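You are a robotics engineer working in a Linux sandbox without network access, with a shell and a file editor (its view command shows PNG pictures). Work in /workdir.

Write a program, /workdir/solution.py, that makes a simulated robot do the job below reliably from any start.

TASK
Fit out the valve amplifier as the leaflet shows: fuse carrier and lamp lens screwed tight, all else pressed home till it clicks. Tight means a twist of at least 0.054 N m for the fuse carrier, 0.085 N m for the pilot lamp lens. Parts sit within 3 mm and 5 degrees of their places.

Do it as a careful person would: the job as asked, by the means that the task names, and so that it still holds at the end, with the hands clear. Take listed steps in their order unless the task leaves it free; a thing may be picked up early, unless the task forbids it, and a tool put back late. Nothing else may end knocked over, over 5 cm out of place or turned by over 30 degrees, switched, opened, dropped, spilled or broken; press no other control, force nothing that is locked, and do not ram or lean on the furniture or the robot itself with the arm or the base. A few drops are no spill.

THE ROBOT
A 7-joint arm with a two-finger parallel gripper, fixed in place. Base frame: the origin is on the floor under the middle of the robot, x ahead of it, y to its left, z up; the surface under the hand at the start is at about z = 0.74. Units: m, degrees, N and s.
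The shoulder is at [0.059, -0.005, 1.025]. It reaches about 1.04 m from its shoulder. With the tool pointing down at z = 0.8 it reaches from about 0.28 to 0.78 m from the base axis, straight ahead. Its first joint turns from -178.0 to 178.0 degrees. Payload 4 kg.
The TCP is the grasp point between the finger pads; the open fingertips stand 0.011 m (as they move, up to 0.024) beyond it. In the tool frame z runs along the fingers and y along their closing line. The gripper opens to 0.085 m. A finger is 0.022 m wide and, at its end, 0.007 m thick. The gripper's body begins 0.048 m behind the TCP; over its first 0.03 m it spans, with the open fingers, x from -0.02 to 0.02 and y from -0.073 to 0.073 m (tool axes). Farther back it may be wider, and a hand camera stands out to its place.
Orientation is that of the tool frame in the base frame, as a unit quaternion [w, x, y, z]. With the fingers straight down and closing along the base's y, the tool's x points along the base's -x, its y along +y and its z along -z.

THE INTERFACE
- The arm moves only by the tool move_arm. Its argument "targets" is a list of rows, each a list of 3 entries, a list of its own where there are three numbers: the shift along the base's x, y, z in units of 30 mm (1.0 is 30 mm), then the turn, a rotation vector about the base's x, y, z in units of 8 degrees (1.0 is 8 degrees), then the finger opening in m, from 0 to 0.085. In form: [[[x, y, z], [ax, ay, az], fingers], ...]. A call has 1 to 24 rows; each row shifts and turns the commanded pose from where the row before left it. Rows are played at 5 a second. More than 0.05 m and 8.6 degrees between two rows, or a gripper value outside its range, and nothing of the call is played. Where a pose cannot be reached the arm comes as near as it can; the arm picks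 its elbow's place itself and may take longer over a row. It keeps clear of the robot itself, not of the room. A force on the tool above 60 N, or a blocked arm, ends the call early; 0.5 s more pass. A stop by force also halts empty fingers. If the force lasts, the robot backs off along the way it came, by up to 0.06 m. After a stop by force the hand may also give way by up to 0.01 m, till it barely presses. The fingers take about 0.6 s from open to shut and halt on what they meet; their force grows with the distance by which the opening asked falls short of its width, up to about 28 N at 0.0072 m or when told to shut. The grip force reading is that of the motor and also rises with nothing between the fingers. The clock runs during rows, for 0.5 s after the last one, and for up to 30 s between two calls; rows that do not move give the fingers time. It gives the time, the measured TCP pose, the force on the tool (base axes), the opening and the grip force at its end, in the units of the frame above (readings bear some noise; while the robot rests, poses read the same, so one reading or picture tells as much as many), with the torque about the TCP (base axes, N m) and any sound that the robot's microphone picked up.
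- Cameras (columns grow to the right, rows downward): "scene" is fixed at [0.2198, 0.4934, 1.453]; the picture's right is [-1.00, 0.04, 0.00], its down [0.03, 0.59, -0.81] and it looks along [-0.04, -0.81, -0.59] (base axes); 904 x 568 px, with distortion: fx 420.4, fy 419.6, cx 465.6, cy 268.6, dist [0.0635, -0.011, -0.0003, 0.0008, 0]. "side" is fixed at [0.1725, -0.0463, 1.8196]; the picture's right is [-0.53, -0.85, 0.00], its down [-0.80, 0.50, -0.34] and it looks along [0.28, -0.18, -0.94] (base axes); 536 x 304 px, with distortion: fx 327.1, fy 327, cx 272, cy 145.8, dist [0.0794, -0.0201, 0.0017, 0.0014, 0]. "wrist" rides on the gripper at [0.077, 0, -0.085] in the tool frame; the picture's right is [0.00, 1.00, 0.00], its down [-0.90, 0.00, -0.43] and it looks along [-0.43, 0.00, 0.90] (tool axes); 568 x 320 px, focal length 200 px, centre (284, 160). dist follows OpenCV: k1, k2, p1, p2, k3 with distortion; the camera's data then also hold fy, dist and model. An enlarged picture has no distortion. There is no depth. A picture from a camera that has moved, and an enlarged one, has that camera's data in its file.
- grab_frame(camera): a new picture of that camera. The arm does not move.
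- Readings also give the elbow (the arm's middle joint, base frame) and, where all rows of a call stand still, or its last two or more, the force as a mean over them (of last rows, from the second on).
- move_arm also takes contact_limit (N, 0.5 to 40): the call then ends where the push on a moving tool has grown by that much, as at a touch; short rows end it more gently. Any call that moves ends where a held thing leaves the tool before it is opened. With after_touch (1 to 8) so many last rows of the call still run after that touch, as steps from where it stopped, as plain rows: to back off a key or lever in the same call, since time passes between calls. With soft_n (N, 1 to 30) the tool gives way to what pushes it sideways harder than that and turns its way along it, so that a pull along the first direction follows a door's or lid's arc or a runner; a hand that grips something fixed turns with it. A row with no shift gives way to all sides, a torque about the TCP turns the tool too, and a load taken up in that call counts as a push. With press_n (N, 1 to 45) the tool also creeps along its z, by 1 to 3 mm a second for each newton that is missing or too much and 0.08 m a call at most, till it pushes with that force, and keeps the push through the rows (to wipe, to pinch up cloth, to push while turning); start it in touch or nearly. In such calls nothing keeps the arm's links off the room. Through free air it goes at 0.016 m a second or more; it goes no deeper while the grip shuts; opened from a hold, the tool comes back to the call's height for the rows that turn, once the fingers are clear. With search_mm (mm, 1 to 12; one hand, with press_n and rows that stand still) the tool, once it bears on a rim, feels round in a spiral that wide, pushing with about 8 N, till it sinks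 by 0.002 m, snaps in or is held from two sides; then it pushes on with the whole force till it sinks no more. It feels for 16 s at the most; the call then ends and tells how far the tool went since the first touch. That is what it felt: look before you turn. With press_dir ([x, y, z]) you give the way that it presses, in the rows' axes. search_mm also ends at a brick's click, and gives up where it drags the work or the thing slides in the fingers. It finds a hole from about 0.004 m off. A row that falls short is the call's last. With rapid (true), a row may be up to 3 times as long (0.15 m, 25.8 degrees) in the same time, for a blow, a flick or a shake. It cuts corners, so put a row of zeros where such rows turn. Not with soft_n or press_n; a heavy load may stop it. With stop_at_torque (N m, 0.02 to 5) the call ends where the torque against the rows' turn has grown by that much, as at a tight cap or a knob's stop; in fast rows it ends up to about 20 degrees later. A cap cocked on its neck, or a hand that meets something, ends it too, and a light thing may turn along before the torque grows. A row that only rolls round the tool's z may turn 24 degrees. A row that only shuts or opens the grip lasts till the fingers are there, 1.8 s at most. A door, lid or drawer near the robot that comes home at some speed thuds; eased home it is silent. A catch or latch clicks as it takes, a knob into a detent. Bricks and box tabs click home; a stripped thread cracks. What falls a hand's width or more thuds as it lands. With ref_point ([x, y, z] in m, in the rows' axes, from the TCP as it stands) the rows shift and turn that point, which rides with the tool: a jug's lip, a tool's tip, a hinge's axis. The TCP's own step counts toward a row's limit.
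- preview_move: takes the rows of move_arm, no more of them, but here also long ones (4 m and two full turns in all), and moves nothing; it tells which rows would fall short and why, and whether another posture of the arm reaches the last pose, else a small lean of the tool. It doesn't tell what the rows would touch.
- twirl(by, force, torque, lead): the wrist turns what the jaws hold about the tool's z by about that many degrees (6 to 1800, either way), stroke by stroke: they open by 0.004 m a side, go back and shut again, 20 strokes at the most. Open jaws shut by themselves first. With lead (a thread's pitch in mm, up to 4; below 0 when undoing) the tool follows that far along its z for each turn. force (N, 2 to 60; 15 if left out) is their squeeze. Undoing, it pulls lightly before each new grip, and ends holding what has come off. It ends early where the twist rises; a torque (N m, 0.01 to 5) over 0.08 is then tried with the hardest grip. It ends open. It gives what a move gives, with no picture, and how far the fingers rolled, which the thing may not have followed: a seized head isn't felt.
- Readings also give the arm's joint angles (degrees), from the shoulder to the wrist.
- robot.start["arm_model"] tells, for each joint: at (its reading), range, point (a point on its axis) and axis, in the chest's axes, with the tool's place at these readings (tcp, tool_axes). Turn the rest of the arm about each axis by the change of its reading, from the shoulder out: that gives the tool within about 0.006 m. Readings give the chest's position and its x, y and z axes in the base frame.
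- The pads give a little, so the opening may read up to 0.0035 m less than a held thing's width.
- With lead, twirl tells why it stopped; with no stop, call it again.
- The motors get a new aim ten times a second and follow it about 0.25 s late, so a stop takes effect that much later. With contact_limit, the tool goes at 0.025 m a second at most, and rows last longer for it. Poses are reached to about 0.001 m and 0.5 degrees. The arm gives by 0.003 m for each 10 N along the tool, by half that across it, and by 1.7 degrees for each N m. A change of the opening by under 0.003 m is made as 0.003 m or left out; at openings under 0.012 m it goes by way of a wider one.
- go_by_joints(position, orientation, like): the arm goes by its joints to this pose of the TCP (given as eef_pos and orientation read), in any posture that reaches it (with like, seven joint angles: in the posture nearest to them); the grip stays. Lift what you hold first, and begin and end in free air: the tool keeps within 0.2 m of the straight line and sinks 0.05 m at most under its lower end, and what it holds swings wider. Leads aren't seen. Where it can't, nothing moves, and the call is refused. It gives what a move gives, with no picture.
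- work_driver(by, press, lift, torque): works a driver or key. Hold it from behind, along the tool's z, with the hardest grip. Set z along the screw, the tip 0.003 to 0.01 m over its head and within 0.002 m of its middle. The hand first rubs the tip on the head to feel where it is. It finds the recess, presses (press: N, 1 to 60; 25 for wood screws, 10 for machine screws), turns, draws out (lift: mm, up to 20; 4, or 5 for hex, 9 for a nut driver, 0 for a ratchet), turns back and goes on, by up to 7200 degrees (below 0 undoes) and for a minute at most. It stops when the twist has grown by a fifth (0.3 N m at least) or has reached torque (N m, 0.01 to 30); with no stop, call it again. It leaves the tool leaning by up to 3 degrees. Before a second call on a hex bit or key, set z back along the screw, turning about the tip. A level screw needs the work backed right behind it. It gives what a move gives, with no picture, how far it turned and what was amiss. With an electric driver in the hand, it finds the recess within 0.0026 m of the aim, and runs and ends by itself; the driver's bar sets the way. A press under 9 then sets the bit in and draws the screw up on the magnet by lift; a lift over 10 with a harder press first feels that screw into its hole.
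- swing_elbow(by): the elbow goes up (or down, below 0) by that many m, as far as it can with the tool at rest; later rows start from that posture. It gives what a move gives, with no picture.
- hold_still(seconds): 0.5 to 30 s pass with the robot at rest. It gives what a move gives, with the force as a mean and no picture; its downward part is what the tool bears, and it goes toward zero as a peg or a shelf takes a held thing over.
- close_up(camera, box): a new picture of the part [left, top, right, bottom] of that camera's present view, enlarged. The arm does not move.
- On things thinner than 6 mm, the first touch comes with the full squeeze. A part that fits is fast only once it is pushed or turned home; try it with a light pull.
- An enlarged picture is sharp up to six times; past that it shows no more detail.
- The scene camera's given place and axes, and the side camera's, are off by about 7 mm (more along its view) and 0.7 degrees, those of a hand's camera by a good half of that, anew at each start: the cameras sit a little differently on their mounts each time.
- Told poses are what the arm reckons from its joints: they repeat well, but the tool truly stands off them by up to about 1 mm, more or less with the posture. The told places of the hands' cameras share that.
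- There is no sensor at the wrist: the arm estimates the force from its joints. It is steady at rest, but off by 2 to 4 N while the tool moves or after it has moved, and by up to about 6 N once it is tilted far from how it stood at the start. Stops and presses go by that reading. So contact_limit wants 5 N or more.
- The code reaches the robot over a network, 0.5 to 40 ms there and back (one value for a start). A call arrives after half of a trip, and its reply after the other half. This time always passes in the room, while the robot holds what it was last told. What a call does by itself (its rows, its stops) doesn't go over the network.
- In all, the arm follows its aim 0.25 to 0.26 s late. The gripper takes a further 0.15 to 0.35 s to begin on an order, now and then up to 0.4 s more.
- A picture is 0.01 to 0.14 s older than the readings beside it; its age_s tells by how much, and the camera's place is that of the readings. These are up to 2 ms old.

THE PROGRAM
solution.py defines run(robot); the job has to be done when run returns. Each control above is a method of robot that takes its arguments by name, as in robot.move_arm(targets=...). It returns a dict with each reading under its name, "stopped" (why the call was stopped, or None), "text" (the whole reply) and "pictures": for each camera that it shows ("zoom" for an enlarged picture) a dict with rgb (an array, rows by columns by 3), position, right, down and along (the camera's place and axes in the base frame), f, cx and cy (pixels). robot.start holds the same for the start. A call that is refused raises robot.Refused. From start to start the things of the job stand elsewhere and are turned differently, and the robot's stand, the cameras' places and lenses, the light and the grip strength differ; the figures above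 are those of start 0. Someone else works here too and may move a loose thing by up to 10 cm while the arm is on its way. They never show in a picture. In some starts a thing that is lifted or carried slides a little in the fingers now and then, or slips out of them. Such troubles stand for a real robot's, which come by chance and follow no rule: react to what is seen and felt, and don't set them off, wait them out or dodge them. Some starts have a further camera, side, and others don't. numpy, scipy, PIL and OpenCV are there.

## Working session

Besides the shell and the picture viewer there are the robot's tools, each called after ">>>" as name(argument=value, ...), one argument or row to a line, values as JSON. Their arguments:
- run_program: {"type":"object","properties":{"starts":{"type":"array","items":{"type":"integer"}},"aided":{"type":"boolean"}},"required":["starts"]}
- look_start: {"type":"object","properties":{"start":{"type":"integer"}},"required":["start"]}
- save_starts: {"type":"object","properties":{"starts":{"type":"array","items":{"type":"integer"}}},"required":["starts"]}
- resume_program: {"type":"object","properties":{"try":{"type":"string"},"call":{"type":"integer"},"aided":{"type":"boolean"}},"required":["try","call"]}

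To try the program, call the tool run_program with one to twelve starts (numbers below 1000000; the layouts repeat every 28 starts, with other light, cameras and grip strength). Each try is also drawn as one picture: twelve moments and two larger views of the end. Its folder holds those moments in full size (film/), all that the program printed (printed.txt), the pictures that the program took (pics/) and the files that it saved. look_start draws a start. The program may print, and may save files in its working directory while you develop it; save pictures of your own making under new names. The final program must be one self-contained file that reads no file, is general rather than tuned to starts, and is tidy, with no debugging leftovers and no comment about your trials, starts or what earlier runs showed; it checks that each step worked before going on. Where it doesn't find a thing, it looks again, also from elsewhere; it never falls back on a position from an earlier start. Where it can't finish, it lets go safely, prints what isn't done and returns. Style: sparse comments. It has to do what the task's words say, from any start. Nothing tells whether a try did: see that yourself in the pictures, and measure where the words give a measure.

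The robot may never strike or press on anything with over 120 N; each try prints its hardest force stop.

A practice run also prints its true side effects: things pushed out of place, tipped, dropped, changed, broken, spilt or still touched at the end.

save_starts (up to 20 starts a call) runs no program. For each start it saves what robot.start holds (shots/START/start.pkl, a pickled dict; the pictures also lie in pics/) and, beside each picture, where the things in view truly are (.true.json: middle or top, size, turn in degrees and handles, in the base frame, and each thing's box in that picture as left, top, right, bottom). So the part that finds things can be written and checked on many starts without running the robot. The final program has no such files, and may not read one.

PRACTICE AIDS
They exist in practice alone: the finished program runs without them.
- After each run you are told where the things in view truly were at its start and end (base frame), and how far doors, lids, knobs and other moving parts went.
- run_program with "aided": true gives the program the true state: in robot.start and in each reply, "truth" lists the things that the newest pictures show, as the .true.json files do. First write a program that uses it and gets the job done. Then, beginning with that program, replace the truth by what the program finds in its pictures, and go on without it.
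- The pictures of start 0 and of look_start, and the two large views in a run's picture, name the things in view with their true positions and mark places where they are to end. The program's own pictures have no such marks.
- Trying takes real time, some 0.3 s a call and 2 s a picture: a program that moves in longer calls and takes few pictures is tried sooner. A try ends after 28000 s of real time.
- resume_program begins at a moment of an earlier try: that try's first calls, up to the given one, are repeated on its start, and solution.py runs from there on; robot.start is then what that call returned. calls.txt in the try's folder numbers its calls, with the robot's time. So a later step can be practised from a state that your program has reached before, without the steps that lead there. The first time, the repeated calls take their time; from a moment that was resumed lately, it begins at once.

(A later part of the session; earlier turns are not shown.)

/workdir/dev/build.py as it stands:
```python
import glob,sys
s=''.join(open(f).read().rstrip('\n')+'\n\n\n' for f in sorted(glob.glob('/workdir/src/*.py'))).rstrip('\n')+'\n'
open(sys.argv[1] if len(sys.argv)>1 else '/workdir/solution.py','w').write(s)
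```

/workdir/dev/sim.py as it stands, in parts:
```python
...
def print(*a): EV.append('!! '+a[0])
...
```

```bash
cd /workdir && cp dev/hooks.py dev/hooks_drop.py && cp dev/hooks_base.py dev/hooks.py && echo '{"cached":0,"limit":4500,"same":4}' > dev/cfg.json && python3 dev/build.py && awk 'length>120' solution.py | wc -l && python3 -c "import solution; print('ok')" && wc -l solution.py && (python3 -m pyflakes solution.py 2>&1 | head) ; cp solution.py tmp/solution_035.py; rm -rf tmp/src_035; cp -r src tmp/src_035
```

```text
0
ok
2412 solution.py
python3.13: No module named pyflakes
```

>>> run_program(
  starts=[2001,2003,2006,2010,2013,2017,2020,2022,2024,31415,271828,577215],
)

```text
start 2001: the program ran to its end; ended at 1622 s after 820 calls; force stops 0; side effects: none; picture: runs/035_start2001/film.png
truly, at the start (base frame, m): valve shield middle [0.123, 0.619, 0.754], turned 150.0 degrees; small valve middle [0.168, 0.741, 0.79], turned -45.0 degrees; valve shield middle [0.07, 0.606, 0.754], turned -139.0 degrees; small valve middle [0.215, 0.694, 0.79], turned -45.0 degrees; fluted knob middle [0.517, 0.163, 0.749], turned -74.0 degrees; valve shield middle [0.052, 0.693, 0.754], turned -110.0 degrees; black-based power valve middle [0.369, 0.711, 0.769], turned 169.0 degrees; black-based power valve middle [0.409, 0.755, 0.769], turned -169.0 degrees; small valve middle [0.262, 0.648, 0.79], turned -45.0 degrees; brown-based rectifier valve middle [0.216, 0.518, 0.762], turned 166.0 degrees; fuse carrier middle [0.816, 0.202, 0.749], turned -4.0 degrees; pilot bulb middle [0.752, 0.229, 0.788], turned -45.0 degrees; fluted knob middle [0.488, 0.202, 0.749], turned -114.0 degrees; pilot lamp lens middle [0.53, 0.22, 0.755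], turned -35.0 degrees; fluted knob middle [0.593, 0.119, 0.749], turned -78.0 degrees; fluted knob middle [0.63, 0.059, 0.749], turned -104.0 degrees
truly, at the end (base frame, m): valve shield middle [0.435, 0.55, 0.834], turned -105.0 degrees; small valve middle [0.471, 0.513, 0.833], turned -76.0 degrees; valve shield middle [0.398, 0.586, 0.834], turned -30.0 degrees; small valve middle [0.435, 0.55, 0.833], turned -61.0 degrees; fluted knob middle [0.46, 0.44, 0.816], turned -44.0 degrees; valve shield middle [0.472, 0.513, 0.834], turned -73.0 degrees; black-based power valve middle [0.517, 0.473, 0.838], turned -36.0 degrees; black-based power valve middle [0.564, 0.427, 0.838], turned -80.0 degrees; small valve middle [0.398, 0.586, 0.833], turned -62.0 degrees; brown-based rectifier valve middle [0.583, 0.511, 0.845], turned -166.0 degrees; fuse carrier middle [0.623, 0.472, 0.804], turned -5.0 degrees; fluted knob middle [0.426, 0.474, 0.816], turned -99.0 degrees; pilot lamp lens middle [0.527, 0.373, 0.819], turned -14.0 degrees; fluted knob middle [0.392, 0.508, 0.816], turned -34.0 degrees; fluted knob middle [0.358, 0.542, 0.816], turned -44.0 degrees; fluted knob middle [0.494, 0.406, 0.816], turned -33.0 degrees
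fuse carrier, FUSE: the fingers missed the fuse carrier
fuse carrier, FUSE: a fuse carrier seems to have been moved

start 2003: the program ran to its end; ended at 1652 s after 827 calls; force stops 0; side effects: none; picture: runs/035_start2003/film.png
truly, at the start (base frame, m): valve shield middle [0.592, -0.016, 0.754], turned 154.0 degrees; small valve middle [0.812, -0.027, 0.79], turned -135.0 degrees; valve shield middle [0.74, 0.077, 0.754], turned 139.0 degrees; small valve middle [0.765, -0.074, 0.79], turned -135.0 degrees; fluted knob middle [0.144, -0.458, 0.749], turned 99.0 degrees; valve shield middle [0.699, 0.144, 0.754], turned -91.0 degrees; black-based power valve middle [0.944, -0.045, 0.755], turned 12.0 degrees; black-based power valve middle [0.733, -0.21, 0.791], turned 127.0 degrees; small valve middle [0.718, -0.12, 0.79], turned -135.0 degrees; brown-based rectifier valve middle [0.815, -0.123, 0.804], turned -135.0 degrees; fuse carrier middle [0.503, -0.597, 0.763], turned 110.0 degrees; pilot bulb middle [0.299, -0.61, 0.788], turned -135.0 degrees; fluted knob middle [0.276, -0.359, 0.749], turned -114.0 degrees; pilot lamp lens middle [0.241, -0.404, 0.755], turned 122.0 degrees; fluted knob middle [0.157, -0.515, 0.749], turned 143.0 degrees; fluted knob middle [0.255, -0.566, 0.763], turned -135.0 degrees
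truly, at the end (base frame, m): valve shield middle [0.584, -0.33, 0.834], turned 176.0 degrees; small valve middle [0.584, -0.33, 0.833], turned -165.0 degrees; valve shield middle [0.62, -0.294, 0.834], turned -142.0 degrees; small valve middle [0.62, -0.293, 0.833], turned -165.0 degrees; fluted knob middle [0.511, -0.318, 0.816], turned 144.0 degrees; valve shield middle [0.657, -0.257, 0.834], turned -63.0 degrees; black-based power valve middle [0.498, -0.422, 0.838], turned -167.0 degrees; black-based power valve middle [0.544, -0.376, 0.838], turned 109.0 degrees; small valve middle [0.657, -0.257, 0.833], turned -152.0 degrees; brown-based rectifier valve middle [0.582, -0.442, 0.845], turned -165.0 degrees; fuse carrier middle [0.543, -0.482, 0.804], turned 55.0 degrees; fluted knob middle [0.579, -0.25, 0.816], turned -84.0 degrees; pilot lamp lens middle [0.444, -0.386, 0.819], turned 144.0 degrees; fluted knob middle [0.545, -0.284, 0.816], turned -172.0 degrees; fluted knob middle [0.613, -0.216, 0.816], turned -94.0 degrees; fluted knob middle [0.477, -0.352, 0.816], turned -152.0 degrees
cream knob, dial 1: a cream knob seems to have been moved
cream knob, dial 1: a cream knob is not where it was

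start 2006: the program ran to its end; ended at 1417 s after 719 calls; force stops 0; side effects: none; picture: runs/035_start2006/film.png
truly, at the start (base frame, m): valve shield middle [0.671, -0.144, 0.784], turned -135.0 degrees; small valve middle [0.812, -0.098, 0.79], turned -135.0 degrees; valve shield middle [0.641, -0.074, 0.754], turned 68.0 degrees; small valve middle [0.765, -0.144, 0.79], turned -135.0 degrees; fluted knob middle [0.301, -0.379, 0.749], turned -168.0 degrees; valve shield middle [0.697, -0.035, 0.754], turned 151.0 degrees; black-based power valve middle [0.861, -0.147, 0.797], turned -135.0 degrees; black-based power valve middle [0.794, -0.31, 0.77], turned -84.0 degrees; small valve middle [0.718, -0.191, 0.79], turned -135.0 degrees; brown-based rectifier valve middle [0.815, -0.194, 0.804], turned -135.0 degrees; fuse carrier middle [0.236, -0.686, 0.756], turned -20.0 degrees; pilot bulb middle [0.299, -0.681, 0.788], turned -135.0 degrees; fluted knob middle [0.238, -0.516, 0.749], turned 179.0 degrees; pilot lamp lens middle [0.118, -0.576, 0.755], turned -71.0 degrees; fluted knob middle [0.18, -0.54, 0.749], turned 55.0 degrees; fluted knob middle [0.197, -0.664, 0.749], turned 115.0 degrees
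truly, at the end (base frame, m): valve shield middle [0.657, -0.328, 0.834], turned -150.0 degrees; small valve middle [0.583, -0.401, 0.833], turned 180.0 degrees; valve shield middle [0.62, -0.364, 0.834], turned 86.0 degrees; small valve middle [0.62, -0.364, 0.833], turned -151.0 degrees; fluted knob middle [0.578, -0.321, 0.816], turned -138.0 degrees; valve shield middle [0.583, -0.401, 0.834], turned -163.0 degrees; black-based power valve middle [0.544, -0.446, 0.838], turned -180.0 degrees; black-based power valve middle [0.497, -0.493, 0.838], turned 69.0 degrees; small valve middle [0.657, -0.328, 0.833], turned -150.0 degrees; brown-based rectifier valve middle [0.582, -0.513, 0.845], turned -165.0 degrees; fuse carrier middle [0.542, -0.552, 0.804], turned 116.0 degrees; fluted knob middle [0.511, -0.389, 0.816], turned -165.0 degrees; pilot lamp lens middle [0.443, -0.456, 0.819], turned -21.0 degrees; fluted knob middle [0.544, -0.355, 0.816], turned 100.0 degrees; fluted knob middle [0.477, -0.423, 0.816], turned 175.0 degrees; fluted knob middle [0.612, -0.287, 0.816], turned 143.0 degrees

start 2010: the program ran to its end; ended at 1572 s after 805 calls; force stops 0; side effects: none; picture: runs/035_start2010/film.png
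truly, at the start (base frame, m): valve shield middle [0.706, -0.037, 0.784], turned -135.0 degrees; small valve middle [0.847, 0.008, 0.79], turned -135.0 degrees; valve shield middle [0.774, 0.109, 0.754], turned 116.0 degrees; small valve middle [0.8, -0.038, 0.79], turned -135.0 degrees; fluted knob middle [0.33, -0.27, 0.749], turned -6.0 degrees; valve shield middle [0.638, 0.021, 0.754], turned 23.0 degrees; black-based power valve middle [0.969, 0.044, 0.755], turned -87.0 degrees; black-based power valve middle [0.803, -0.134, 0.797], turned -135.0 degrees; small valve middle [0.754, -0.085, 0.79], turned -135.0 degrees; brown-based rectifier valve middle [0.645, -0.082, 0.773], turned -118.0 degrees; fuse carrier middle [0.541, -0.556, 0.763], turned -104.0 degrees; pilot bulb middle [0.334, -0.575, 0.788], turned -135.0 degrees; fluted knob middle [0.293, -0.333, 0.749], turned 86.0 degrees; pilot lamp lens middle [0.418, -0.326, 0.769], turned -145.0 degrees; fluted knob middle [0.193, -0.525, 0.749], turned -17.0 degrees; fluted knob middle [0.158, -0.457, 0.749], turned 71.0 degrees
truly, at the end (base frame, m): valve shield middle [0.692, -0.222, 0.834], turned -150.0 degrees; small valve middle [0.619, -0.295, 0.833], turned -165.0 degrees; valve shield middle [0.619, -0.295, 0.834], turned 89.0 degrees; small valve middle [0.655, -0.258, 0.833], turned -165.0 degrees; fluted knob middle [0.614, -0.215, 0.816], turned 24.0 degrees; valve shield middle [0.655, -0.258, 0.834], turned 122.0 degrees; black-based power valve middle [0.532, -0.387, 0.838], turned -51.0 degrees; black-based power valve middle [0.579, -0.34, 0.838], turned -150.0 degrees; small valve middle [0.692, -0.222, 0.833], turned -150.0 degrees; brown-based rectifier valve middle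 [0.617, -0.406, 0.845], turned -110.0 degrees; fuse carrier middle [0.578, -0.446, 0.804], turned 131.0 degrees; fluted knob middle [0.58, -0.249, 0.816], turned 116.0 degrees; pilot lamp lens middle [0.479, -0.35, 0.819], turned -143.0 degrees; fluted knob middle [0.546, -0.283, 0.816], turned 73.0 degrees; fluted knob middle [0.512, -0.317, 0.816], turned 134.0 degrees; fluted knob middle [0.648, -0.181, 0.816], turned 154.0 degrees
cream knob, dial 1: a cream knob seems to have been moved
cream knob, dial 5: a cream knob is not where it was

start 2013: the program ran to its end; ended at 1447 s after 732 calls; force stops 0; side effects: none; picture: runs/035_start2013/film.png
truly, at the start (base frame, m): valve shield middle [0.684, 0.012, 0.754], turned 14.0 degrees; small valve middle [0.776, -0.062, 0.79], turned -135.0 degrees; valve shield middle [0.729, -0.015, 0.784], turned -135.0 degrees; small valve middle [0.73, -0.109, 0.79], turned -135.0 degrees; fluted knob middle [0.22, -0.429, 0.749], turned 71.0 degrees; valve shield middle [0.71, 0.074, 0.754], turned 51.0 degrees; black-based power valve middle [0.918, -0.088, 0.755], turned 90.0 degrees; black-based power valve middle [0.58, -0.135, 0.768], turned 59.0 degrees; small valve middle [0.683, -0.156, 0.79], turned -135.0 degrees; brown-based rectifier valve middle [0.779, -0.158, 0.804], turned -135.0 degrees; fuse carrier middle [0.478, -0.639, 0.763], turned -110.0 degrees; pilot bulb middle [0.264, -0.646, 0.788], turned -135.0 degrees; fluted knob middle [0.199, -0.471, 0.749], turned 58.0 degrees; pilot lamp lens middle [0.112, -0.588, 0.755], turned 15.0 degrees; fluted knob middle [0.342, -0.38, 0.763], turned -123.0 degrees; fluted knob middle [0.219, -0.601, 0.763], turned -135.0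 degrees
truly, at the end (base frame, m): valve shield middle [0.548, -0.366, 0.834], turned 121.0 degrees; small valve middle [0.548, -0.365, 0.833], turned -165.0 degrees; valve shield middle [0.622, -0.292, 0.834], turned -165.0 degrees; small valve middle [0.585, -0.329, 0.833], turned -152.0 degrees; fluted knob middle [0.509, -0.32, 0.816], turned 116.0 degrees; valve shield middle [0.585, -0.329, 0.834], turned 124.0 degrees; black-based power valve middle [0.508, -0.411, 0.838], turned -110.0 degrees; black-based power valve middle [0.462, -0.457, 0.838], turned 86.0 degrees; small valve middle [0.622, -0.292, 0.833], turned -151.0 degrees; brown-based rectifier valve middle [0.547, -0.477, 0.844], turned -164.0 degrees; fuse carrier middle [0.507, -0.517, 0.804], turned 65.0 degrees; fluted knob middle [0.475, -0.354, 0.816], turned 88.0 degrees; pilot lamp lens middle [0.408, -0.421, 0.819], turned 82.0 degrees; fluted knob middle [0.543, -0.286, 0.816], turned -94.0 degrees; fluted knob middle [0.577, -0.252, 0.816], turned -90.0 degrees; fluted knob middle [0.441, -0.387, 0.816], turned 153.0 degrees
fuse carrier, FUSE: a fuse carrier seems to have been moved

start 2017: the program ran to its end; ended at 1627 s after 813 calls; force stops 0; side effects: none; picture: runs/035_start2017/film.png
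truly, at the start (base frame, m): valve shield middle [0.728, 0.081, 0.754], turned -147.0 degrees; small valve middle [0.812, -0.027, 0.79], turned -135.0 degrees; valve shield middle [0.764, 0.021, 0.784], turned -135.0 degrees; small valve middle [0.765, -0.074, 0.79], turned -135.0 degrees; fluted knob middle [0.16, -0.467, 0.749], turned -43.0 degrees; valve shield middle [0.55, 0.016, 0.754], turned 139.0 degrees; black-based power valve middle [0.954, -0.08, 0.755], turned 29.0 degrees; black-based power valve middle [0.676, -0.141, 0.77], turned 132.0 degrees; small valve middle [0.718, -0.12, 0.79], turned -135.0 degrees; brown-based rectifier valve middle [0.571, -0.069, 0.758], turned 153.0 degrees; fuse carrier middle [0.342, -0.653, 0.778], turned -135.0 degrees; pilot bulb middle [0.299, -0.61, 0.788], turned -135.0 degrees; fluted knob middle [0.239, -0.419, 0.749], turned -71.0 degrees; pilot lamp lens middle [0.344, -0.426, 0.769], turned 41.0 degrees; fluted knob middle [0.264, -0.394, 0.75], turned 14.0 degrees; fluted knob middle [0.33, -0.337, 0.749], turned -35.0 degrees
truly, at the end (base frame, m): valve shield middle [0.62, -0.294, 0.834], turned -152.0 degrees; small valve middle [0.62, -0.294, 0.833], turned -165.0 degrees; valve shield middle [0.657, -0.257, 0.834], turned -165.0 degrees; small valve middle [0.583, -0.33, 0.833], turned -165.0 degrees; fluted knob middle [0.578, -0.25, 0.816], turned 3.0 degrees; valve shield middle [0.583, -0.33, 0.834], turned -57.0 degrees; black-based power valve middle [0.497, -0.422, 0.838], turned 49.0 degrees; black-based power valve middle [0.544, -0.376, 0.838], turned 69.0 degrees; small valve middle [0.657, -0.257, 0.833], turned -150.0 degrees; brown-based rectifier valve middle [0.582, -0.442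, 0.845], turned 109.0 degrees; fuse carrier middle [0.542, -0.482, 0.804], turned -113.0 degrees; fluted knob middle [0.545, -0.284, 0.816], turned 16.0 degrees; pilot lamp lens middle [0.443, -0.386, 0.819], turned 35.0 degrees; fluted knob middle [0.511, -0.318, 0.816], turned 164.0 degrees; fluted knob middle [0.612, -0.217, 0.816], turned -5.0 degrees; fluted knob middle [0.477, -0.352, 0.816], turned -74.0 degrees
valve shield, ECC83 1: a valve shield is not where it was
handle, right grommets: the handle slipped out

start 2020: the program ran to its end; ended at 212 s after 143 calls; force stops 0; side effects: none; picture: runs/035_start2020/film.png
truly, at the start (base frame, m): valve shield middle [0.621, 0.023, 0.754], turned 120.0 degrees; small valve middle [0.812, -0.027, 0.79], turned -135.0 degrees; valve shield middle [0.67, 0.061, 0.754], turned 113.0 degrees; small valve middle [0.765, -0.074, 0.79], turned -135.0 degrees; fluted knob middle [0.206, -0.467, 0.749], turned -15.0 degrees; valve shield middle [0.642, -0.009, 0.754], turned 107.0 degrees; black-based power valve middle [1.002, -0.078, 0.755], turned 158.0 degrees; black-based power valve middle [0.677, -0.154, 0.77], turned 140.0 degrees; small valve middle [0.718, -0.12, 0.79], turned -135.0 degrees; brown-based rectifier valve middle [0.815, -0.123, 0.804], turned -135.0 degrees; fuse carrier middle [0.336, -0.743, 0.749], turned -110.0 degrees; pilot bulb middle [0.299, -0.61, 0.788], turned -135.0 degrees; fluted knob middle [0.276, -0.393, 0.749], turned -42.0 degrees; pilot lamp lens middle [0.197, -0.6, 0.755], turned -1.0 degrees; fluted knob middle [0.15, -0.549, 0.749], turned 152.0 degrees; fluted knob middle [0.346, -0.416, 0.763], turned 70.0 degrees
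truly, at the end (base frame, m): valve shield middle [0.621, 0.023, 0.754], turned 120.0 degrees; small valve middle [0.812, -0.027, 0.79], turned -135.0 degrees; valve shield middle [0.67, 0.061, 0.754], turned 113.0 degrees; small valve middle [0.765, -0.074, 0.79], turned -135.0 degrees; fluted knob middle [0.206, -0.467, 0.749], turned -15.0 degrees; valve shield middle [0.642, -0.009, 0.754], turned 107.0 degrees; black-based power valve middle [1.002, -0.078, 0.755], turned 158.0 degrees; black-based power valve middle [0.677, -0.154, 0.77], turned 140.0 degrees; small valve middle [0.718, -0.12, 0.79], turned -135.0 degrees; brown-based rectifier valve middle [0.815, -0.123, 0.804], turned -135.0 degrees; fuse carrier middle [0.336, -0.743, 0.749], turned -110.0 degrees; fluted knob middle [0.276, -0.393, 0.749], turned -42.0 degrees; pilot lamp lens middle [0.197, -0.6, 0.755], turned -1.0 degrees; fluted knob middle [0.15, -0.549, 0.749], turned 152.0 degrees; fluted knob middle [0.346, -0.416, 0.763], turned 70.0 degrees; fluted knob middle [0.341, -0.332, 0.749], turned 3.0 degrees
the chassis was not found
not done: pilot bulb, PILOT
not done: fuse carrier, FUSE
not done: lamp lens, PILOT
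not done: cream knob, dial 1
not done: black knob, dial 2
not done: black knob, dial 3
not done: black knob, dial 4
not done: cream knob, dial 5
not done: small valve, ECC83 1
not done: small valve, ECC83 2
not done: small valve, ECC83 3
not done: valve shield, ECC83 1
not done: valve shield, ECC83 2
not done: valve shield, ECC83 3
not done: rectifier, 5Y3
not done: power valve, left 6V6
not done: power valve, right 6V6
not done: handle, left grommets
not done: handle, right grommets

start 2022: the program ran to its end; ended at 1412 s after 703 calls; force stops 0; side effects: none; picture: runs/035_start2022/film.png
truly, at the start (base frame, m): valve shield middle [0.652, -0.071, 0.754], turned 77.0 degrees; small valve middle [0.812, -0.098, 0.79], turned -135.0 degrees; valve shield middle [0.682, -0.026, 0.754], turned 105.0 degrees; small valve middle [0.765, -0.144, 0.79], turned -135.0 degrees; fluted knob middle [0.36, -0.537, 0.763], turned 118.0 degrees; valve shield middle [0.718, -0.097, 0.784], turned -135.0 degrees; black-based power valve middle [0.607, -0.196, 0.769], turned -29.0 degrees; black-based power valve middle [0.775, -0.301, 0.769], turned -78.0 degrees; small valve middle [0.718, -0.191, 0.79], turned -135.0 degrees; brown-based rectifier valve middle [0.815, -0.194, 0.804], turned -135.0 degrees; fuse carrier middle [0.492, -0.664, 0.763], turned -91.0 degrees; pilot bulb middle [0.299, -0.681, 0.788], turned -135.0 degrees; fluted knob middle [0.193, -0.476, 0.749], turned -119.0 degrees; pilot lamp lens middle [0.25, -0.501, 0.755], turned 31.0 degrees; fluted knob middle [0.298, -0.395, 0.749], turned -149.0 degrees; fluted knob middle [0.229, -0.451, 0.749], turned 167.0 degrees
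truly, at the end (base frame, m): valve shield middle [0.583, -0.401, 0.834], turned 38.0 degrees; small valve middle [0.583, -0.401, 0.833], turned -180.0 degrees; valve shield middle [0.62, -0.364, 0.834], turned 84.0 degrees; small valve middle [0.62, -0.364, 0.833], turned -151.0 degrees; fluted knob middle [0.545, -0.355, 0.816], turned 149.0 degrees; valve shield middle [0.657, -0.328, 0.834], turned -150.0 degrees; black-based power valve middle [0.544, -0.446, 0.838], turned 141.0 degrees; black-based power valve middle [0.497, -0.493, 0.838], turned -156.0 degrees; small valve middle [0.657, -0.327, 0.833], turned -151.0 degrees; brown-based rectifier valve middle [0.582, -0.513, 0.845], turned -164.0 degrees; fuse carrier middle [0.543, -0.552, 0.804], turned -31.0 degrees; fluted knob middle [0.511, -0.389, 0.816], turned -89.0 degrees; pilot lamp lens middle [0.444, -0.456, 0.819], turned 52.0 degrees; fluted knob middle [0.579, -0.321, 0.816], turned -119.0 degrees; fluted knob middle [0.612, -0.287, 0.816], turned -148.0 degrees; fluted knob middle [0.477, -0.423, 0.816], turned -92.0 degrees

start 2024: the program ran to its end; ended at 1575 s after 795 calls; force stops 0; side effects: none; picture: runs/035_start2024/film.png
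truly, at the start (base frame, m): valve shield middle [0.713, 0.059, 0.754], turned -53.0 degrees; small valve middle [0.812, -0.027, 0.79], turned -135.0 degrees; valve shield middle [0.645, -0.011, 0.754], turned 12.0 degrees; small valve middle [0.765, -0.074, 0.79], turned -135.0 degrees; fluted knob middle [0.277, -0.382, 0.749], turned -64.0 degrees; valve shield middle [0.612, -0.023, 0.754], turned 179.0 degrees; black-based power valve middle [0.861, -0.076, 0.797], turned -135.0 degrees; black-based power valve middle [0.768, -0.17, 0.797], turned -135.0 degrees; small valve middle [0.718, -0.12, 0.79], turned -135.0 degrees; brown-based rectifier valve middle [0.815, -0.123, 0.804], turned -135.0 degrees; fuse carrier middle [0.32, -0.73, 0.749], turned -56.0 degrees; pilot bulb middle [0.299, -0.61, 0.788], turned -135.0 degrees; fluted knob middle [0.234, -0.457, 0.755], turned 142.0 degrees; pilot lamp lens middle [0.193, -0.603, 0.755], turned -74.0 degrees; fluted knob middle [0.343, -0.438, 0.763], turned 147.0 degrees; fluted knob middle [0.122, -0.487, 0.749], turned 23.0 degrees
truly, at the end (base frame, m): valve shield middle [0.657, -0.257, 0.834], turned 75.0 degrees; small valve middle [0.583, -0.33, 0.833], turned -165.0 degrees; valve shield middle [0.62, -0.294, 0.834], turned -46.0 degrees; small valve middle [0.62, -0.294, 0.833], turned -165.0 degrees; fluted knob middle [0.545, -0.284, 0.816], turned -34.0 degrees; valve shield middle [0.584, -0.33, 0.834], turned -126.0 degrees; black-based power valve middle [0.497, -0.422, 0.838], turned -150.0 degrees; black-based power valve middle [0.544, -0.376, 0.838], turned -165.0 degrees; small valve middle [0.657, -0.257, 0.833], turned -151.0 degrees; brown-based rectifier valve middle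 [0.582, -0.442, 0.845], turned -165.0 degrees; fuse carrier middle [0.543, -0.482, 0.804], turned 2.0 degrees; fluted knob middle [0.511, -0.318, 0.816], turned 50.0 degrees; pilot lamp lens middle [0.444, -0.386, 0.819], turned -7.0 degrees; fluted knob middle [0.578, -0.25, 0.816], turned 178.0 degrees; fluted knob middle [0.612, -0.217, 0.816], turned 99.0 degrees; fluted knob middle [0.477, -0.352, 0.816], turned -4.0 degrees
cream knob, dial 5: the cream knob slipped out

start 31415: the program ran to its end; ended at 1355 s after 698 calls; force stops 0; side effects: none; picture: runs/035_start31415/film.png
truly, at the start (base frame, m): valve shield middle [0.614, -0.055, 0.754], turned 79.0 degrees; small valve middle [0.776, -0.062, 0.79], turned -135.0 degrees; valve shield middle [0.67, -0.013, 0.762], turned 102.0 degrees; small valve middle [0.73, -0.109, 0.79], turned -135.0 degrees; fluted knob middle [0.267, -0.414, 0.749], turned -133.0 degrees; valve shield middle [0.645, 0.04, 0.754], turned 157.0 degrees; black-based power valve middle [0.826, -0.112, 0.797], turned -135.0 degrees; black-based power valve middle [0.544, -0.138, 0.763], turned 144.0 degrees; small valve middle [0.683, -0.156, 0.79], turned -135.0 degrees; brown-based rectifier valve middle [0.781, -0.296, 0.772], turned 55.0 degrees; fuse carrier middle [0.256, -0.736, 0.749], turned 106.0 degrees; pilot bulb middle [0.264, -0.646, 0.788], turned -135.0 degrees; fluted knob middle [0.199, -0.438, 0.749], turned 83.0 degrees; pilot lamp lens middle [0.124, -0.604, 0.755], turned 61.0 degrees; fluted knob middle [0.295, -0.439, 0.763], turned -57.0 degrees; fluted knob middle [0.142, -0.5, 0.749], turned -79.0 degrees
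truly, at the end (base frame, m): valve shield middle [0.585, -0.329, 0.834], turned 149.0 degrees; small valve middle [0.548, -0.366, 0.833], turned -165.0 degrees; valve shield middle [0.621, -0.292, 0.834], turned 123.0 degrees; small valve middle [0.585, -0.329, 0.833], turned -151.0 degrees; fluted knob middle [0.509, -0.32, 0.816], turned -108.0 degrees; valve shield middle [0.548, -0.366, 0.834], turned 68.0 degrees; black-based power valve middle [0.508, -0.411, 0.838], turned -164.0 degrees; black-based power valve middle [0.462, -0.458, 0.838], turned 141.0 degrees; small valve middle [0.621, -0.292, 0.833], turned -151.0 degrees; brown-based rectifier valve middle [0.547, -0.478, 0.845], turned -158.0 degrees; fuse carrier middle [0.507, -0.517, 0.804], turned 71.0 degrees; fluted knob middle [0.543, -0.286, 0.816], turned 129.0 degrees; pilot lamp lens middle [0.408, -0.421, 0.819], turned 113.0 degrees; fluted knob middle [0.475, -0.354, 0.816], turned -42.0 degrees; fluted knob middle [0.577, -0.252, 0.816], turned -34.0 degrees; fluted knob middle [0.441, -0.388, 0.816], turned 7.0 degrees

start 271828: the program ran to its end; ended at 1746 s after 839 calls; force stops 0; side effects: none; picture: runs/035_start271828/film.png
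truly, at the start (base frame, m): valve shield middle [0.621, 0.023, 0.754], turned 120.0 degrees; small valve middle [0.812, -0.027, 0.79], turned -135.0 degrees; valve shield middle [0.67, 0.061, 0.754], turned 113.0 degrees; small valve middle [0.765, -0.074, 0.79], turned -135.0 degrees; fluted knob middle [0.206, -0.467, 0.749], turned -15.0 degrees; valve shield middle [0.642, -0.009, 0.754], turned 107.0 degrees; black-based power valve middle [1.002, -0.078, 0.755], turned 158.0 degrees; black-based power valve middle [0.677, -0.154, 0.77], turned 140.0 degrees; small valve middle [0.718, -0.12, 0.79], turned -135.0 degrees; brown-based rectifier valve middle [0.815, -0.123, 0.804], turned -135.0 degrees; fuse carrier middle [0.336, -0.743, 0.749], turned -110.0 degrees; pilot bulb middle [0.299, -0.61, 0.788], turned -135.0 degrees; fluted knob middle [0.276, -0.393, 0.749], turned -42.0 degrees; pilot lamp lens middle [0.197, -0.6, 0.755], turned -1.0 degrees; fluted knob middle [0.15, -0.549, 0.749], turned 152.0 degrees; fluted knob middle [0.346, -0.416, 0.763], turned 70.0 degrees
truly, at the end (base frame, m): valve shield middle [0.657, -0.257, 0.834], turned 124.0 degrees; small valve middle [0.583, -0.33, 0.832], turned -164.0 degrees; valve shield middle [0.583, -0.33, 0.834], turned -105.0 degrees; small valve middle [0.657, -0.257, 0.833], turned -165.0 degrees; fluted knob middle [0.545, -0.284, 0.816], turned 30.0 degrees; valve shield middle [0.62, -0.294, 0.834], turned -12.0 degrees; black-based power valve middle [0.544, -0.376, 0.838], turned -45.0 degrees; black-based power valve middle [0.497, -0.422, 0.838], turned 173.0 degrees; small valve middle [0.621, -0.293, 0.833], turned -151.0 degrees; brown-based rectifier valve middle [0.582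, -0.442, 0.845], turned -165.0 degrees; fuse carrier middle [0.543, -0.482, 0.804], turned 9.0 degrees; fluted knob middle [0.578, -0.251, 0.816], turned -12.0 degrees; pilot lamp lens middle [0.444, -0.386, 0.819], turned 48.0 degrees; fluted knob middle [0.511, -0.318, 0.816], turned -118.0 degrees; fluted knob middle [0.477, -0.352, 0.816], turned 55.0 degrees; fluted knob middle [0.612, -0.217, 0.816], turned 33.0 degrees
cream knob, dial 5: a cream knob seems to have been moved
power valve, left 6V6: the power valve slipped out
handle, right grommets: the handle slipped out

start 577215: the program ran to its end; ended at 1648 s after 824 calls; force stops 0; side effects: none; picture: runs/035_start577215/film.png
truly, at the start (base frame, m): valve shield middle [0.66, 0.012, 0.754], turned 129.0 degrees; small valve middle [0.812, -0.027, 0.79], turned -135.0 degrees; valve shield middle [0.72, 0.106, 0.754], turned 91.0 degrees; small valve middle [0.765, -0.074, 0.79], turned -135.0 degrees; fluted knob middle [0.37, -0.438, 0.763], turned 138.0 degrees; valve shield middle [0.718, -0.026, 0.784], turned -135.0 degrees; black-based power valve middle [0.73, -0.196, 0.77], turned -47.0 degrees; black-based power valve middle [0.642, -0.086, 0.77], turned 15.0 degrees; small valve middle [0.718, -0.12, 0.79], turned -135.0 degrees; brown-based rectifier valve middle [0.815, -0.123, 0.804], turned -135.0 degrees; fuse carrier middle [0.243, -0.651, 0.749], turned -81.0 degrees; pilot bulb middle [0.299, -0.61, 0.788], turned -135.0 degrees; fluted knob middle [0.168, -0.462, 0.749], turned -72.0 degrees; pilot lamp lens middle [0.214, -0.525, 0.769], turned -135.0 degrees; fluted knob middle [0.344, -0.321, 0.749], turned -111.0 degrees; fluted knob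 middle [0.166, -0.581, 0.749], turned 42.0 degrees
truly, at the end (base frame, m): valve shield middle [0.62, -0.294, 0.834], turned -120.0 degrees; small valve middle [0.583, -0.33, 0.833], turned -165.0 degrees; valve shield middle [0.583, -0.33, 0.834], turned -136.0 degrees; small valve middle [0.62, -0.293, 0.833], turned -165.0 degrees; fluted knob middle [0.511, -0.318, 0.816], turned -177.0 degrees; valve shield middle [0.657, -0.257, 0.834], turned -165.0 degrees; black-based power valve middle [0.497, -0.422, 0.838], turned -137.0 degrees; black-based power valve middle [0.543, -0.376, 0.838], turned -126.0 degrees; small valve middle [0.657, -0.257, 0.833], turned -151.0 degrees; brown-based rectifier valve middle [0.582, -0.442, 0.845], turned -165.0 degrees; fuse carrier middle [0.542, -0.482, 0.804], turned 144.0 degrees; fluted knob middle [0.579, -0.25, 0.816], turned -26.0 degrees; pilot lamp lens middle [0.443, -0.385, 0.819], turned -99.0 degrees; fluted knob middle [0.545, -0.284, 0.816], turned -84.0 degrees; fluted knob middle [0.477, -0.352, 0.816], turned 73.0 degrees; fluted knob middle [0.612, -0.216, 0.816], turned -89.0 degrees
black knob, dial 2: a black knob seems to have been moved
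valve shield, ECC83 1: a valve shield is not where it was
```

```bash
cd /workdir && cat src/e_calib.py && ls runs/035_start2020/pics | head -8 && ls runs/035_start2020/pics | grep -c png
```

```text
# ---------------------------------------------------------------- finding the chassis


CALIBRATION_VIEWS = ((-0.02, -0.07, 90, 30, 0.28), (-0.18, -0.03, 60, 40, 0.30), (0.12, -0.09, -10, -10, 0.23),
                     (0.10, -0.08, 120, -10, 0.24), (0.21, -0.10, 130, 45, 0.30), (0.03, -0.17, 170, 45, 0.28),
                     (-0.24, -0.14, 190, -10, 0.23))


def redness(rgb):
    rgb = rgb.astype(np.float32) + 4
    r, g, b = np.moveaxis(rgb, -1, 0)
    return (r > 1.3 * g) & (r - g > 15) & (np.abs(g - b) < 0.33 * (r - g))


def woodiness(rgb):
    r, g, b = np.moveaxis(rgb.astype(np.float32) + 4, -1, 0)
    return (r > 1.05 * g) & (r < 1.5 * g) & (g > 1.18 * b) & (r > 70)


def rough_bench(views, shoulder):
    """Middle and turn of the red chassis on its wooden board; the views are in the base frame."""
    step, middle = 0.005, np.array([shoulder[0] + 0.3, shoulder[1], 0])
    red, wood = 0, 0
    for view in views:
        half = (0.7, 0.9)
        red = red + view.flatten(redness(view.rgb).astype(np.float32), middle + UP * DECK, half, step)[0]
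        wood = wood + view.flatten(woodiness(view.rgb).astype(np.float32), middle + UP * BOARD, half, step)[0]
    grid = np.stack(np.meshgrid(*[np.arange(-90, 91) * step] * 2), -1)
    best = (0, None, None)
    for yaw in range(-90, 90, 2):
        x, y = np.abs(grid @ turn(UP, yaw)[:2, :2]).transpose(2, 0, 1)
        top = (x < DECK_HALF[0]) & (y < DECK_HALF[1])
        rim = (x < DECK_HALF[0] + 0.03) & (y < DECK_HALF[1] + 0.03) & ~top
        board = (x > 0.23) & (x < 0.41) & (y < 0.12)
        score = (cv2.filter2D(red, -1, (top - 0.5 * rim).astype(np.float32) / top.sum(), borderType=0)
                 + cv2.filter2D(wood, -1, 0.4 * board.astype(np.float32) / board.sum(), borderType=0))
        j, i = np.unravel_index(score.argmax(), score.shape)
        if score[j, i] > best[0]:
            best = score[j, i], middle + np.array([i - score.shape[1] // 2, j - score.shape[0] // 2, 0]) * step, yaw
    score, origin, yaw = best
    if score < 0.35:
        return None
    return origin, yaw if heading(yaw + 90) @ (origin - shoulder) > 0 else wrap(yaw + 180)


def dial_pattern(step):
    x, y = np.meshgrid(*[np.arange(-round(0.02 / step), round(0.02 / step) + 1) * step] * 2)
    pattern = np.zeros(x.shape, np.float32)
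    for a in np.radians(np.linspace(-45, 225, 11)):
        along, across = x * np.cos(a) + y * np.sin(a) - 0.0154, y * np.cos(a) - x * np.sin(a)
        pattern += np.exp(-(along / 0.0019) ** 4 - (across / 0.0007) ** 2)
    return pattern, (np.abs(np.hypot(x, y) - 0.0155) < 0.0035).astype(np.float32)


def fine_marks(view, middle, half, step):
    """Thin bright marks on the plane through middle."""
    flat, seen = view.flatten(view.rgb[..., 1].astype(np.float32), middle, half, step)
    size = int(0.003 / step) | 1
    flat = cv2.GaussianBlur(flat, (0, 0), 0.8)
    return np.minimum(cv2.morphologyEx(flat, cv2.MORPH_TOPHAT, np.ones((size, size), np.uint8)), 90) * seen


def peak(score):
    j, i = np.unravel_index(score.argmax(), score.shape)
    spot = np.array([i, j], float)
    if 0 < i < score.shape[1] - 1 and 0 < j < score.shape[0] - 1:
        for k, (a, b, c) in enumerate((score[j, i - 1:i + 2], score[j - 1:j + 2, i])):
            spot[k] += (a - c) / (2 * (a - 2 * b + c) - 1e-9)
    return spot - (np.array(score.shape[::-1]) - 1) / 2, score[j, i]


def find_dials(view, reach):
    """Pairs of a dial's place and its pixel, for the dials that the view shows whole."""
    step, found = 0.0002, []
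    pattern, ring = dial_pattern(step)
    for dial in DIALS:
        if not view.inside(view.project(dial + 0.018 * heading(np.arange(0, 360, 45)))).all():
            continue
        marks = fine_marks(view, dial, (0.02 + reach,) * 2, step)
        spot, score = peak(np.nan_to_num(cv2.matchTemplate(marks, pattern, cv2.TM_CCOEFF_NORMED, mask=ring),
                                         posinf=0, neginf=0))
        if score > 0.7:
            found.append((dial, view.project(dial + np.r_[spot * step, 0])))
    return found


def fit_mount(arm, eyes, sightings):
    """Fits the bench frame and the hand camera's mount to the dials seen; gives the misfit."""
    def misfit(x):
        errors = [x[4:7] / 0.005 * 0.1, x[7:] / 0.007 * 0.1, [x[2] / 0.001 * 0.1]]
        for view, dials in sightings:
            view.place(x[:3], turn(UP, np.degrees(x[3])), x[4:])
            errors += [(view.on_level(pixel, DECK) - dial)[:2] / MM for dial, pixel in dials]
        return np.concatenate(errors)

    fit = least_squares(misfit, np.r_[arm.origin, np.radians(arm.yaw), eyes.mount], x_scale=0.001,
                        loss="soft_l1", f_scale=0.3)
    arm.set_bench(fit.x[:3], np.degrees(fit.x[3]))
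    eyes.mount = fit.x[4:]
    return np.sqrt(np.mean(misfit(fit.x)[7:] ** 2)) * MM


def locate_bench(arm, eyes):
    """Finds the chassis, then calibrates the hand camera on its dials."""
    def look_from_above(origin, yaw):
        arm.set_bench(origin, yaw)
        pose = eyes.pose_for(np.array([0, -0.03, DECK]), 0.36, 90, 25, above=8)
        arm.by_joints(*pose)
        arm.call("hold_still", seconds=0.5)
        arm.set_bench(np.zeros(3), 0.0)
        return eyes.wrist()

    views = [View(picture, arm) for picture in arm.robot.start["pictures"].values()]
    for attempt in range(5):
        arm.set_bench(np.zeros(3), 0.0)
        guess = rough_bench(views, arm.kin.shoulder)
        if guess is None:
            side = (0, 45, -45, 0, 0)[attempt]
            guess = arm.kin.shoulder * [1, 1, 0] + 0.55 * heading(side), side - 90
        above = look_from_above(*guess)
        views += [above, eyes.fixed("scene")]
        guess = rough_bench([above], arm.kin.shoulder)
        if guess is None:
            continue
        arm.set_bench(*guess)
        if calibrate(arm, eyes):
            return
    raise Trouble("the chassis was not found")


def calibrate(arm, eyes):
    sightings, error, eyes.mount = [], np.inf, np.zeros(6)
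    for x, y, azimuth, lean, distance in CALIBRATION_VIEWS:
        pose = eyes.pose_for(np.array([x, y, DECK]), distance, azimuth, lean, above=12)
        if arm.kin.inverse(*pose)[1] < -4 or not eyes.mover.travel(*pose, rest=3):
            continue
        for middle in (DIALS[:3].mean(0), DIALS[2:].mean(0)):
            view = eyes.wrist(middle, 0.10 if azimuth == 90 else 0.13)
            sightings.append((view, find_dials(view, 0.02)))
        if sum(len(dials) for _, dials in sightings) < 3:
            return False
        error = fit_mount(arm, eyes, sightings)
    return sum(len(dials) for _, dials in sightings) >= 16 and error < 0.5 * MM


000_scene.json
000_scene.png
000_side.json
000_side.png
000_wrist.json
000_wrist.png
004_wrist.json
004_wrist.png
83
```

View /workdir/runs/035_start2020/film.png

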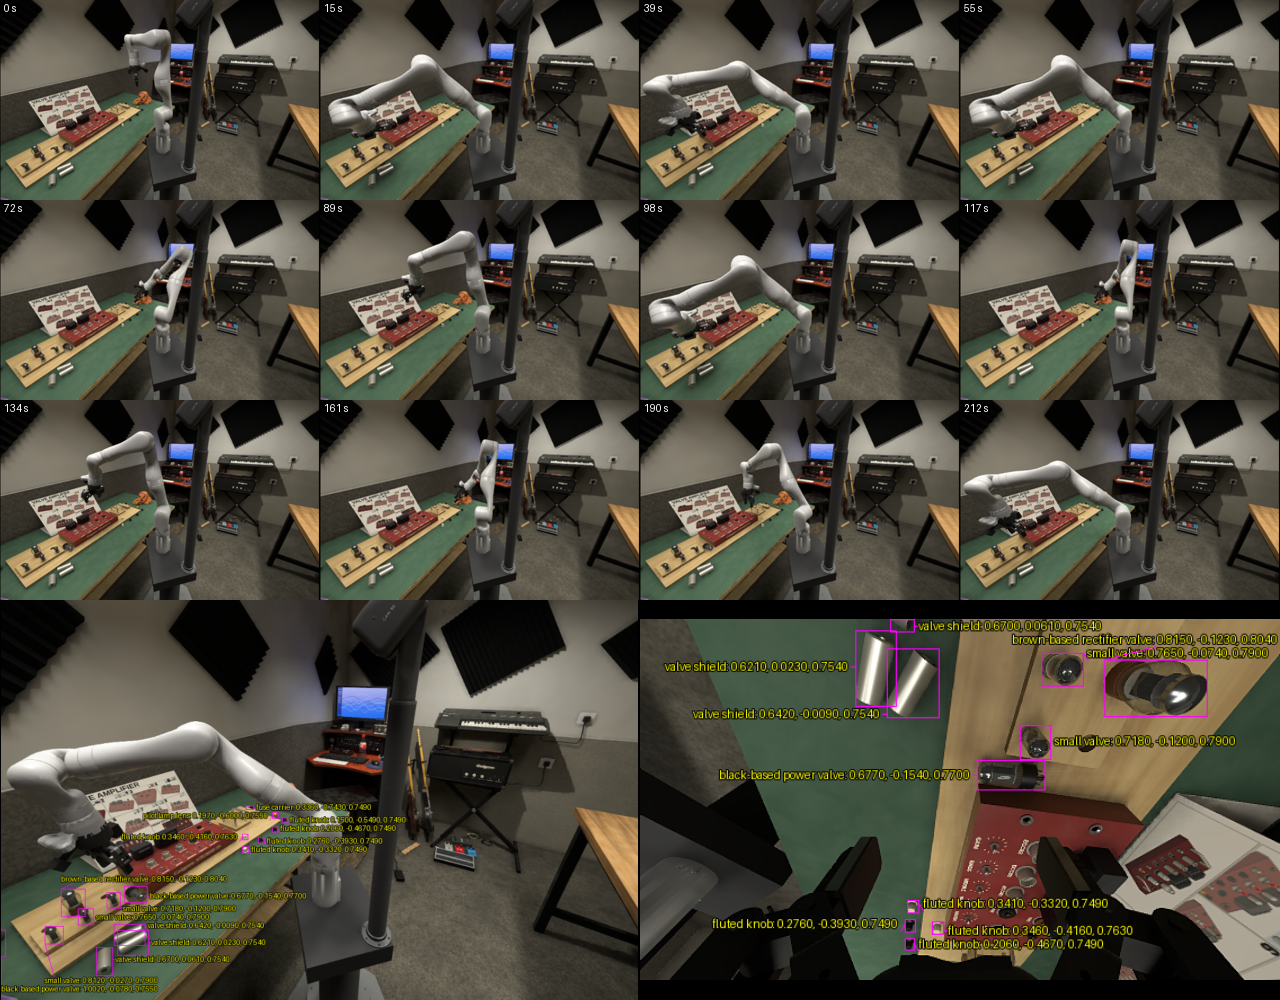

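```bash
cd /workdir && cat src/d_eyes.py; ls runs/035_start2020/pics/*.png | head -22 | xargs -n1 basename | tr '\n' ' '; cat runs/035_start2020/pics/00[5-9]_zoom.json | head -c 700; head -30 runs/035_start2020/calls.txt | cut -c1-100
```

```text
# ---------------------------------------------------------------- cameras


class View:
    """A picture with its camera's place and axes in the bench frame."""

    def __init__(self, picture, arm, mount=None):
        self.picture, self.rgb = picture, picture["rgb"]
        self.focal = np.array([picture["f"], picture.get("fy", picture["f"])])
        self.centre = np.array([picture["cx"], picture["cy"]]) - 0.5
        self.dist = picture.get("dist")
        self.place(arm.origin, arm.axes, np.zeros(6) if mount is None else mount)

    def place(self, origin, bench_axes, mount):
        u, _, v = np.linalg.svd(np.array([self.picture[k] for k in ("right", "down", "along")]).T)
        told = u @ v
        self.at = (self.picture["position"] + told @ mount[:3] - origin) @ bench_axes
        self.axes = bench_axes.T @ told @ Rotation.from_rotvec(mount[3:]).as_matrix()
        return self

    def soft(self):
        return cv2.GaussianBlur(np.sqrt(self.rgb.astype(np.float32) + 2), (0, 0), 0.9)

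    def project(self, points):
        local = (points - self.at) @ self.axes
        xy = local[..., :2] / np.maximum(local[..., 2:], 1e-3)
        if self.dist is not None:
            k1, k2, p1, p2, k3 = self.dist
            x, y = xy[..., 0], xy[..., 1]
            rr = np.minimum(x * x + y * y, 3.0)
            gain = 1 + rr * (k1 + rr * (k2 + rr * k3))
            xy = np.stack([x * gain + 2 * p1 * x * y + p2 * (rr + 2 * x * x),
                           y * gain + p1 * (rr + 2 * y * y) + 2 * p2 * x * y], -1)
        return xy * self.focal + self.centre

    def rays(self, pixels):
        xy = (np.asarray(pixels, float) - self.centre) / self.focal
        if self.dist is not None:
            xy = cv2.undistortPoints(xy.reshape(-1, 1, 2), np.eye(3), np.asarray(self.dist)).reshape(xy.shape)
        return np.concatenate([xy, np.ones(xy.shape[:-1] + (1,))], -1) @ self.axes.T

    def on_level(self, pixels, z):
        rays = self.rays(pixels)
        return self.at + rays * (z - self.at[2]) / np.minimum(rays[..., 2:], -1e-3)

    def inside(self, pixels, border=0):
        h, w = self.rgb.shape[:2]
        u, v = pixels[..., 0], pixels[..., 1]
        return (u >= border) & (u <= w - 1 - border) & (v >= border) & (v <= h - 1 - border)

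    def flatten(self, image, middle, half, step):
        """The picture as a map of the level plane through middle; rows run along y."""
        xs, ys = (np.arange(-round(h / step), round(h / step) + 1) * step for h in half)
        grid = np.stack([*np.meshgrid(xs, ys), np.zeros((len(ys), len(xs)))], -1) + middle
        uv = self.project(grid).astype(np.float32)
        return cv2.remap(image, uv[..., 0], uv[..., 1], cv2.INTER_LINEAR), self.inside(uv)


class Eyes:
    """Takes pictures, and knows how the hand camera truly sits."""

    def __init__(self, mover):
        self.mover, self.arm = mover, mover.arm
        arm = self.arm
        self.mount = np.zeros(6)
        self.wide = arm.robot.start["pictures"]["wrist"]
        self.size = np.array(self.wide["rgb"].shape[1::-1])
        self.told = View(self.wide, arm, self.mount)
        self.told = (self.told.at - arm.p) @ arm.r, arm.r.T @ self.told.axes

    @property
    def in_tool(self):
        at, axes = self.told
        return at + axes @ self.mount[:3], axes @ Rotation.from_rotvec(self.mount[3:]).as_matrix()

    def pose_for(self, point, distance, azimuth, lean, above=0.0, aside=0.0):
        """A tool pose that shows the point so many degrees above and beside the picture's middle."""
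        at, axes = self.in_tool
        r = hand_axes(azimuth, lean)
        sight = unit(np.stack([np.tan(np.radians(aside)), -np.tan(np.radians(above)), np.ones_like(above)], -1))
        offset = at + np.asarray(distance)[..., None] * sight @ axes.T
        return point - (r @ offset[..., None])[..., 0], r

    def go_and_see(self, point, toward, distance, span, part=None):
        """A picture of the point from as near to the direction toward as the arm can come."""
        arm, mover = self.arm, self.mover
        wide = span > 0.8 * distance
        grid = np.meshgrid([1, 1.25, 1.6], np.arange(-30, 211, 15), np.arange(-30, 71, 10),
                           [16] if wide else [8, 22], [0] if wide else [-25, 0, 25])
        far, azimuth, lean, above, aside = (g.ravel().astype(float) for g in grid)
        p, r = self.pose_for(point, far * distance, azimuth, lean, above, aside)
        q, room = arm.kin.inverse(p, r)
        sight = unit(p + r @ self.in_tool[0] - point)
        cost = (angle_between(sight, toward) + 25 * (far - 1) + 0.1 * np.abs(aside)
                + 0.06 * np.abs(q - arm.q).max(-1) + 0.04 * np.abs(q[:, 4:] * [1, 0, 1]).max(-1))
        order = np.argsort(cost + 1e3 * (room <= 0))[:min(400, (room > 0).sum())]
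        if part is not None:
            path = point + sight[order, None] * np.arange(part.kind.radius + 0.004, 0.12, 0.006)[:, None]
            cost[order] += 40 * (mover.world.distance(path, reach=0.01, without=part).min(1) < 0.005)
            order = order[np.argsort(cost[order])]
        for i in order[mover.gaps(p[order], r[order], q[order], mover.balls) > BERTH + 5 * MM][:8]:
            if mover.travel(p[i], r[i], rest=2):
                return self.wrist(point, span)
        raise Unreachable("no place to look from")

    def wrist(self, point=None, span=None):
        """A picture from the hand; with a point, enlarged so that it shows a ball of that span there."""
        arm = self.arm
        if point is None:
            picture = arm.ask("grab_frame", camera="wrist")["pictures"]["wrist"]
        else:
            at, axes = self.in_tool
            local = ((point - arm.p) @ arm.r - at) @ axes
            focal = self.wide["f"]
            stretch = np.linalg.norm(local) / local[2]
            zoom = np.clip(self.size[1] * local[2] / (focal * span * stretch), 1.01, 6)
            half = self.size / 2 / zoom
            middle = np.clip(local[:2] / local[2] * focal + self.size / 2, half, self.size - half)
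            box = np.r_[middle - half, middle + half]
            picture = arm.ask("close_up", camera="wrist", box=box.tolist())["pictures"]["zoom"]
        view = View(picture, arm, self.mount)
        view.hand = arm.p + arm.offset, arm.r, arm.width
        return view

    def fixed(self, camera):
        return View(self.arm.ask("grab_frame", camera=camera)["pictures"][camera], self.arm)


000_scene.png 000_side.png 000_wrist.png 004_wrist.png 005_scene.png 007_zoom.png 008_zoom.png 011_zoom.png 012_zoom.png 014_zoom.png 015_zoom.png 018_zoom.png 019_zoom.png 021_zoom.png 022_zoom.png 026_zoom.png 027_zoom.png 031_zoom.png 032_zoom.png 036_wrist.png 037_scene.png 039_zoom.png {"position": [0.4856, -0.2335, 1.0736], "right": [-0.6926, -0.7213, 0.0044], "down": [-0.7195, 0.6905, -0.0755], "along": [0.0515, -0.0555, -0.9971], "f": 845.6, "cx": 431.1, "cy": 336.9, "age_s": 0.029}{"position": [0.4856, -0.2335, 1.0736], "right": [-0.6926, -0.7214, 0.0044], "down": [-0.7195, 0.6904, -0.0754], "along": [0.0514, -0.0555, -0.9971], "f": 845.9, "cx": 134.7, "cy": 336.3, "age_s": 0.042}1 6.5 s go_by_joints
2 7.6 s hold_still
3 7.6 s grab_frame
4 7.7 s grab_frame
5 11.3 s move_arm
6 11.3 s close_up
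7 11.5 s close_up
8 14.7 s move_arm
9 14.8 s close_up
10 15.0 s close_up
11 19.2 s move_arm
12 19.2 s close_up
13 19.4 s close_up
14 24.6 s move_arm
15 24.6 s close_up
16 24.9 s close_up
17 28.8 s move_arm
18 28.9 s close_up
19 29.1 s close_up
20 31.2 s swing_elbow
21 33.9 s move_arm
22 34.0 s close_up
23 34.2 s close_up
24 35.5 s swing_elbow
25 39.5 s move_arm
26 39.5 s close_up
27 39.8 s close_up
28 46.1 s go_by_joints
29 47.1 s hold_still
30 47.2 s grab_frame
```

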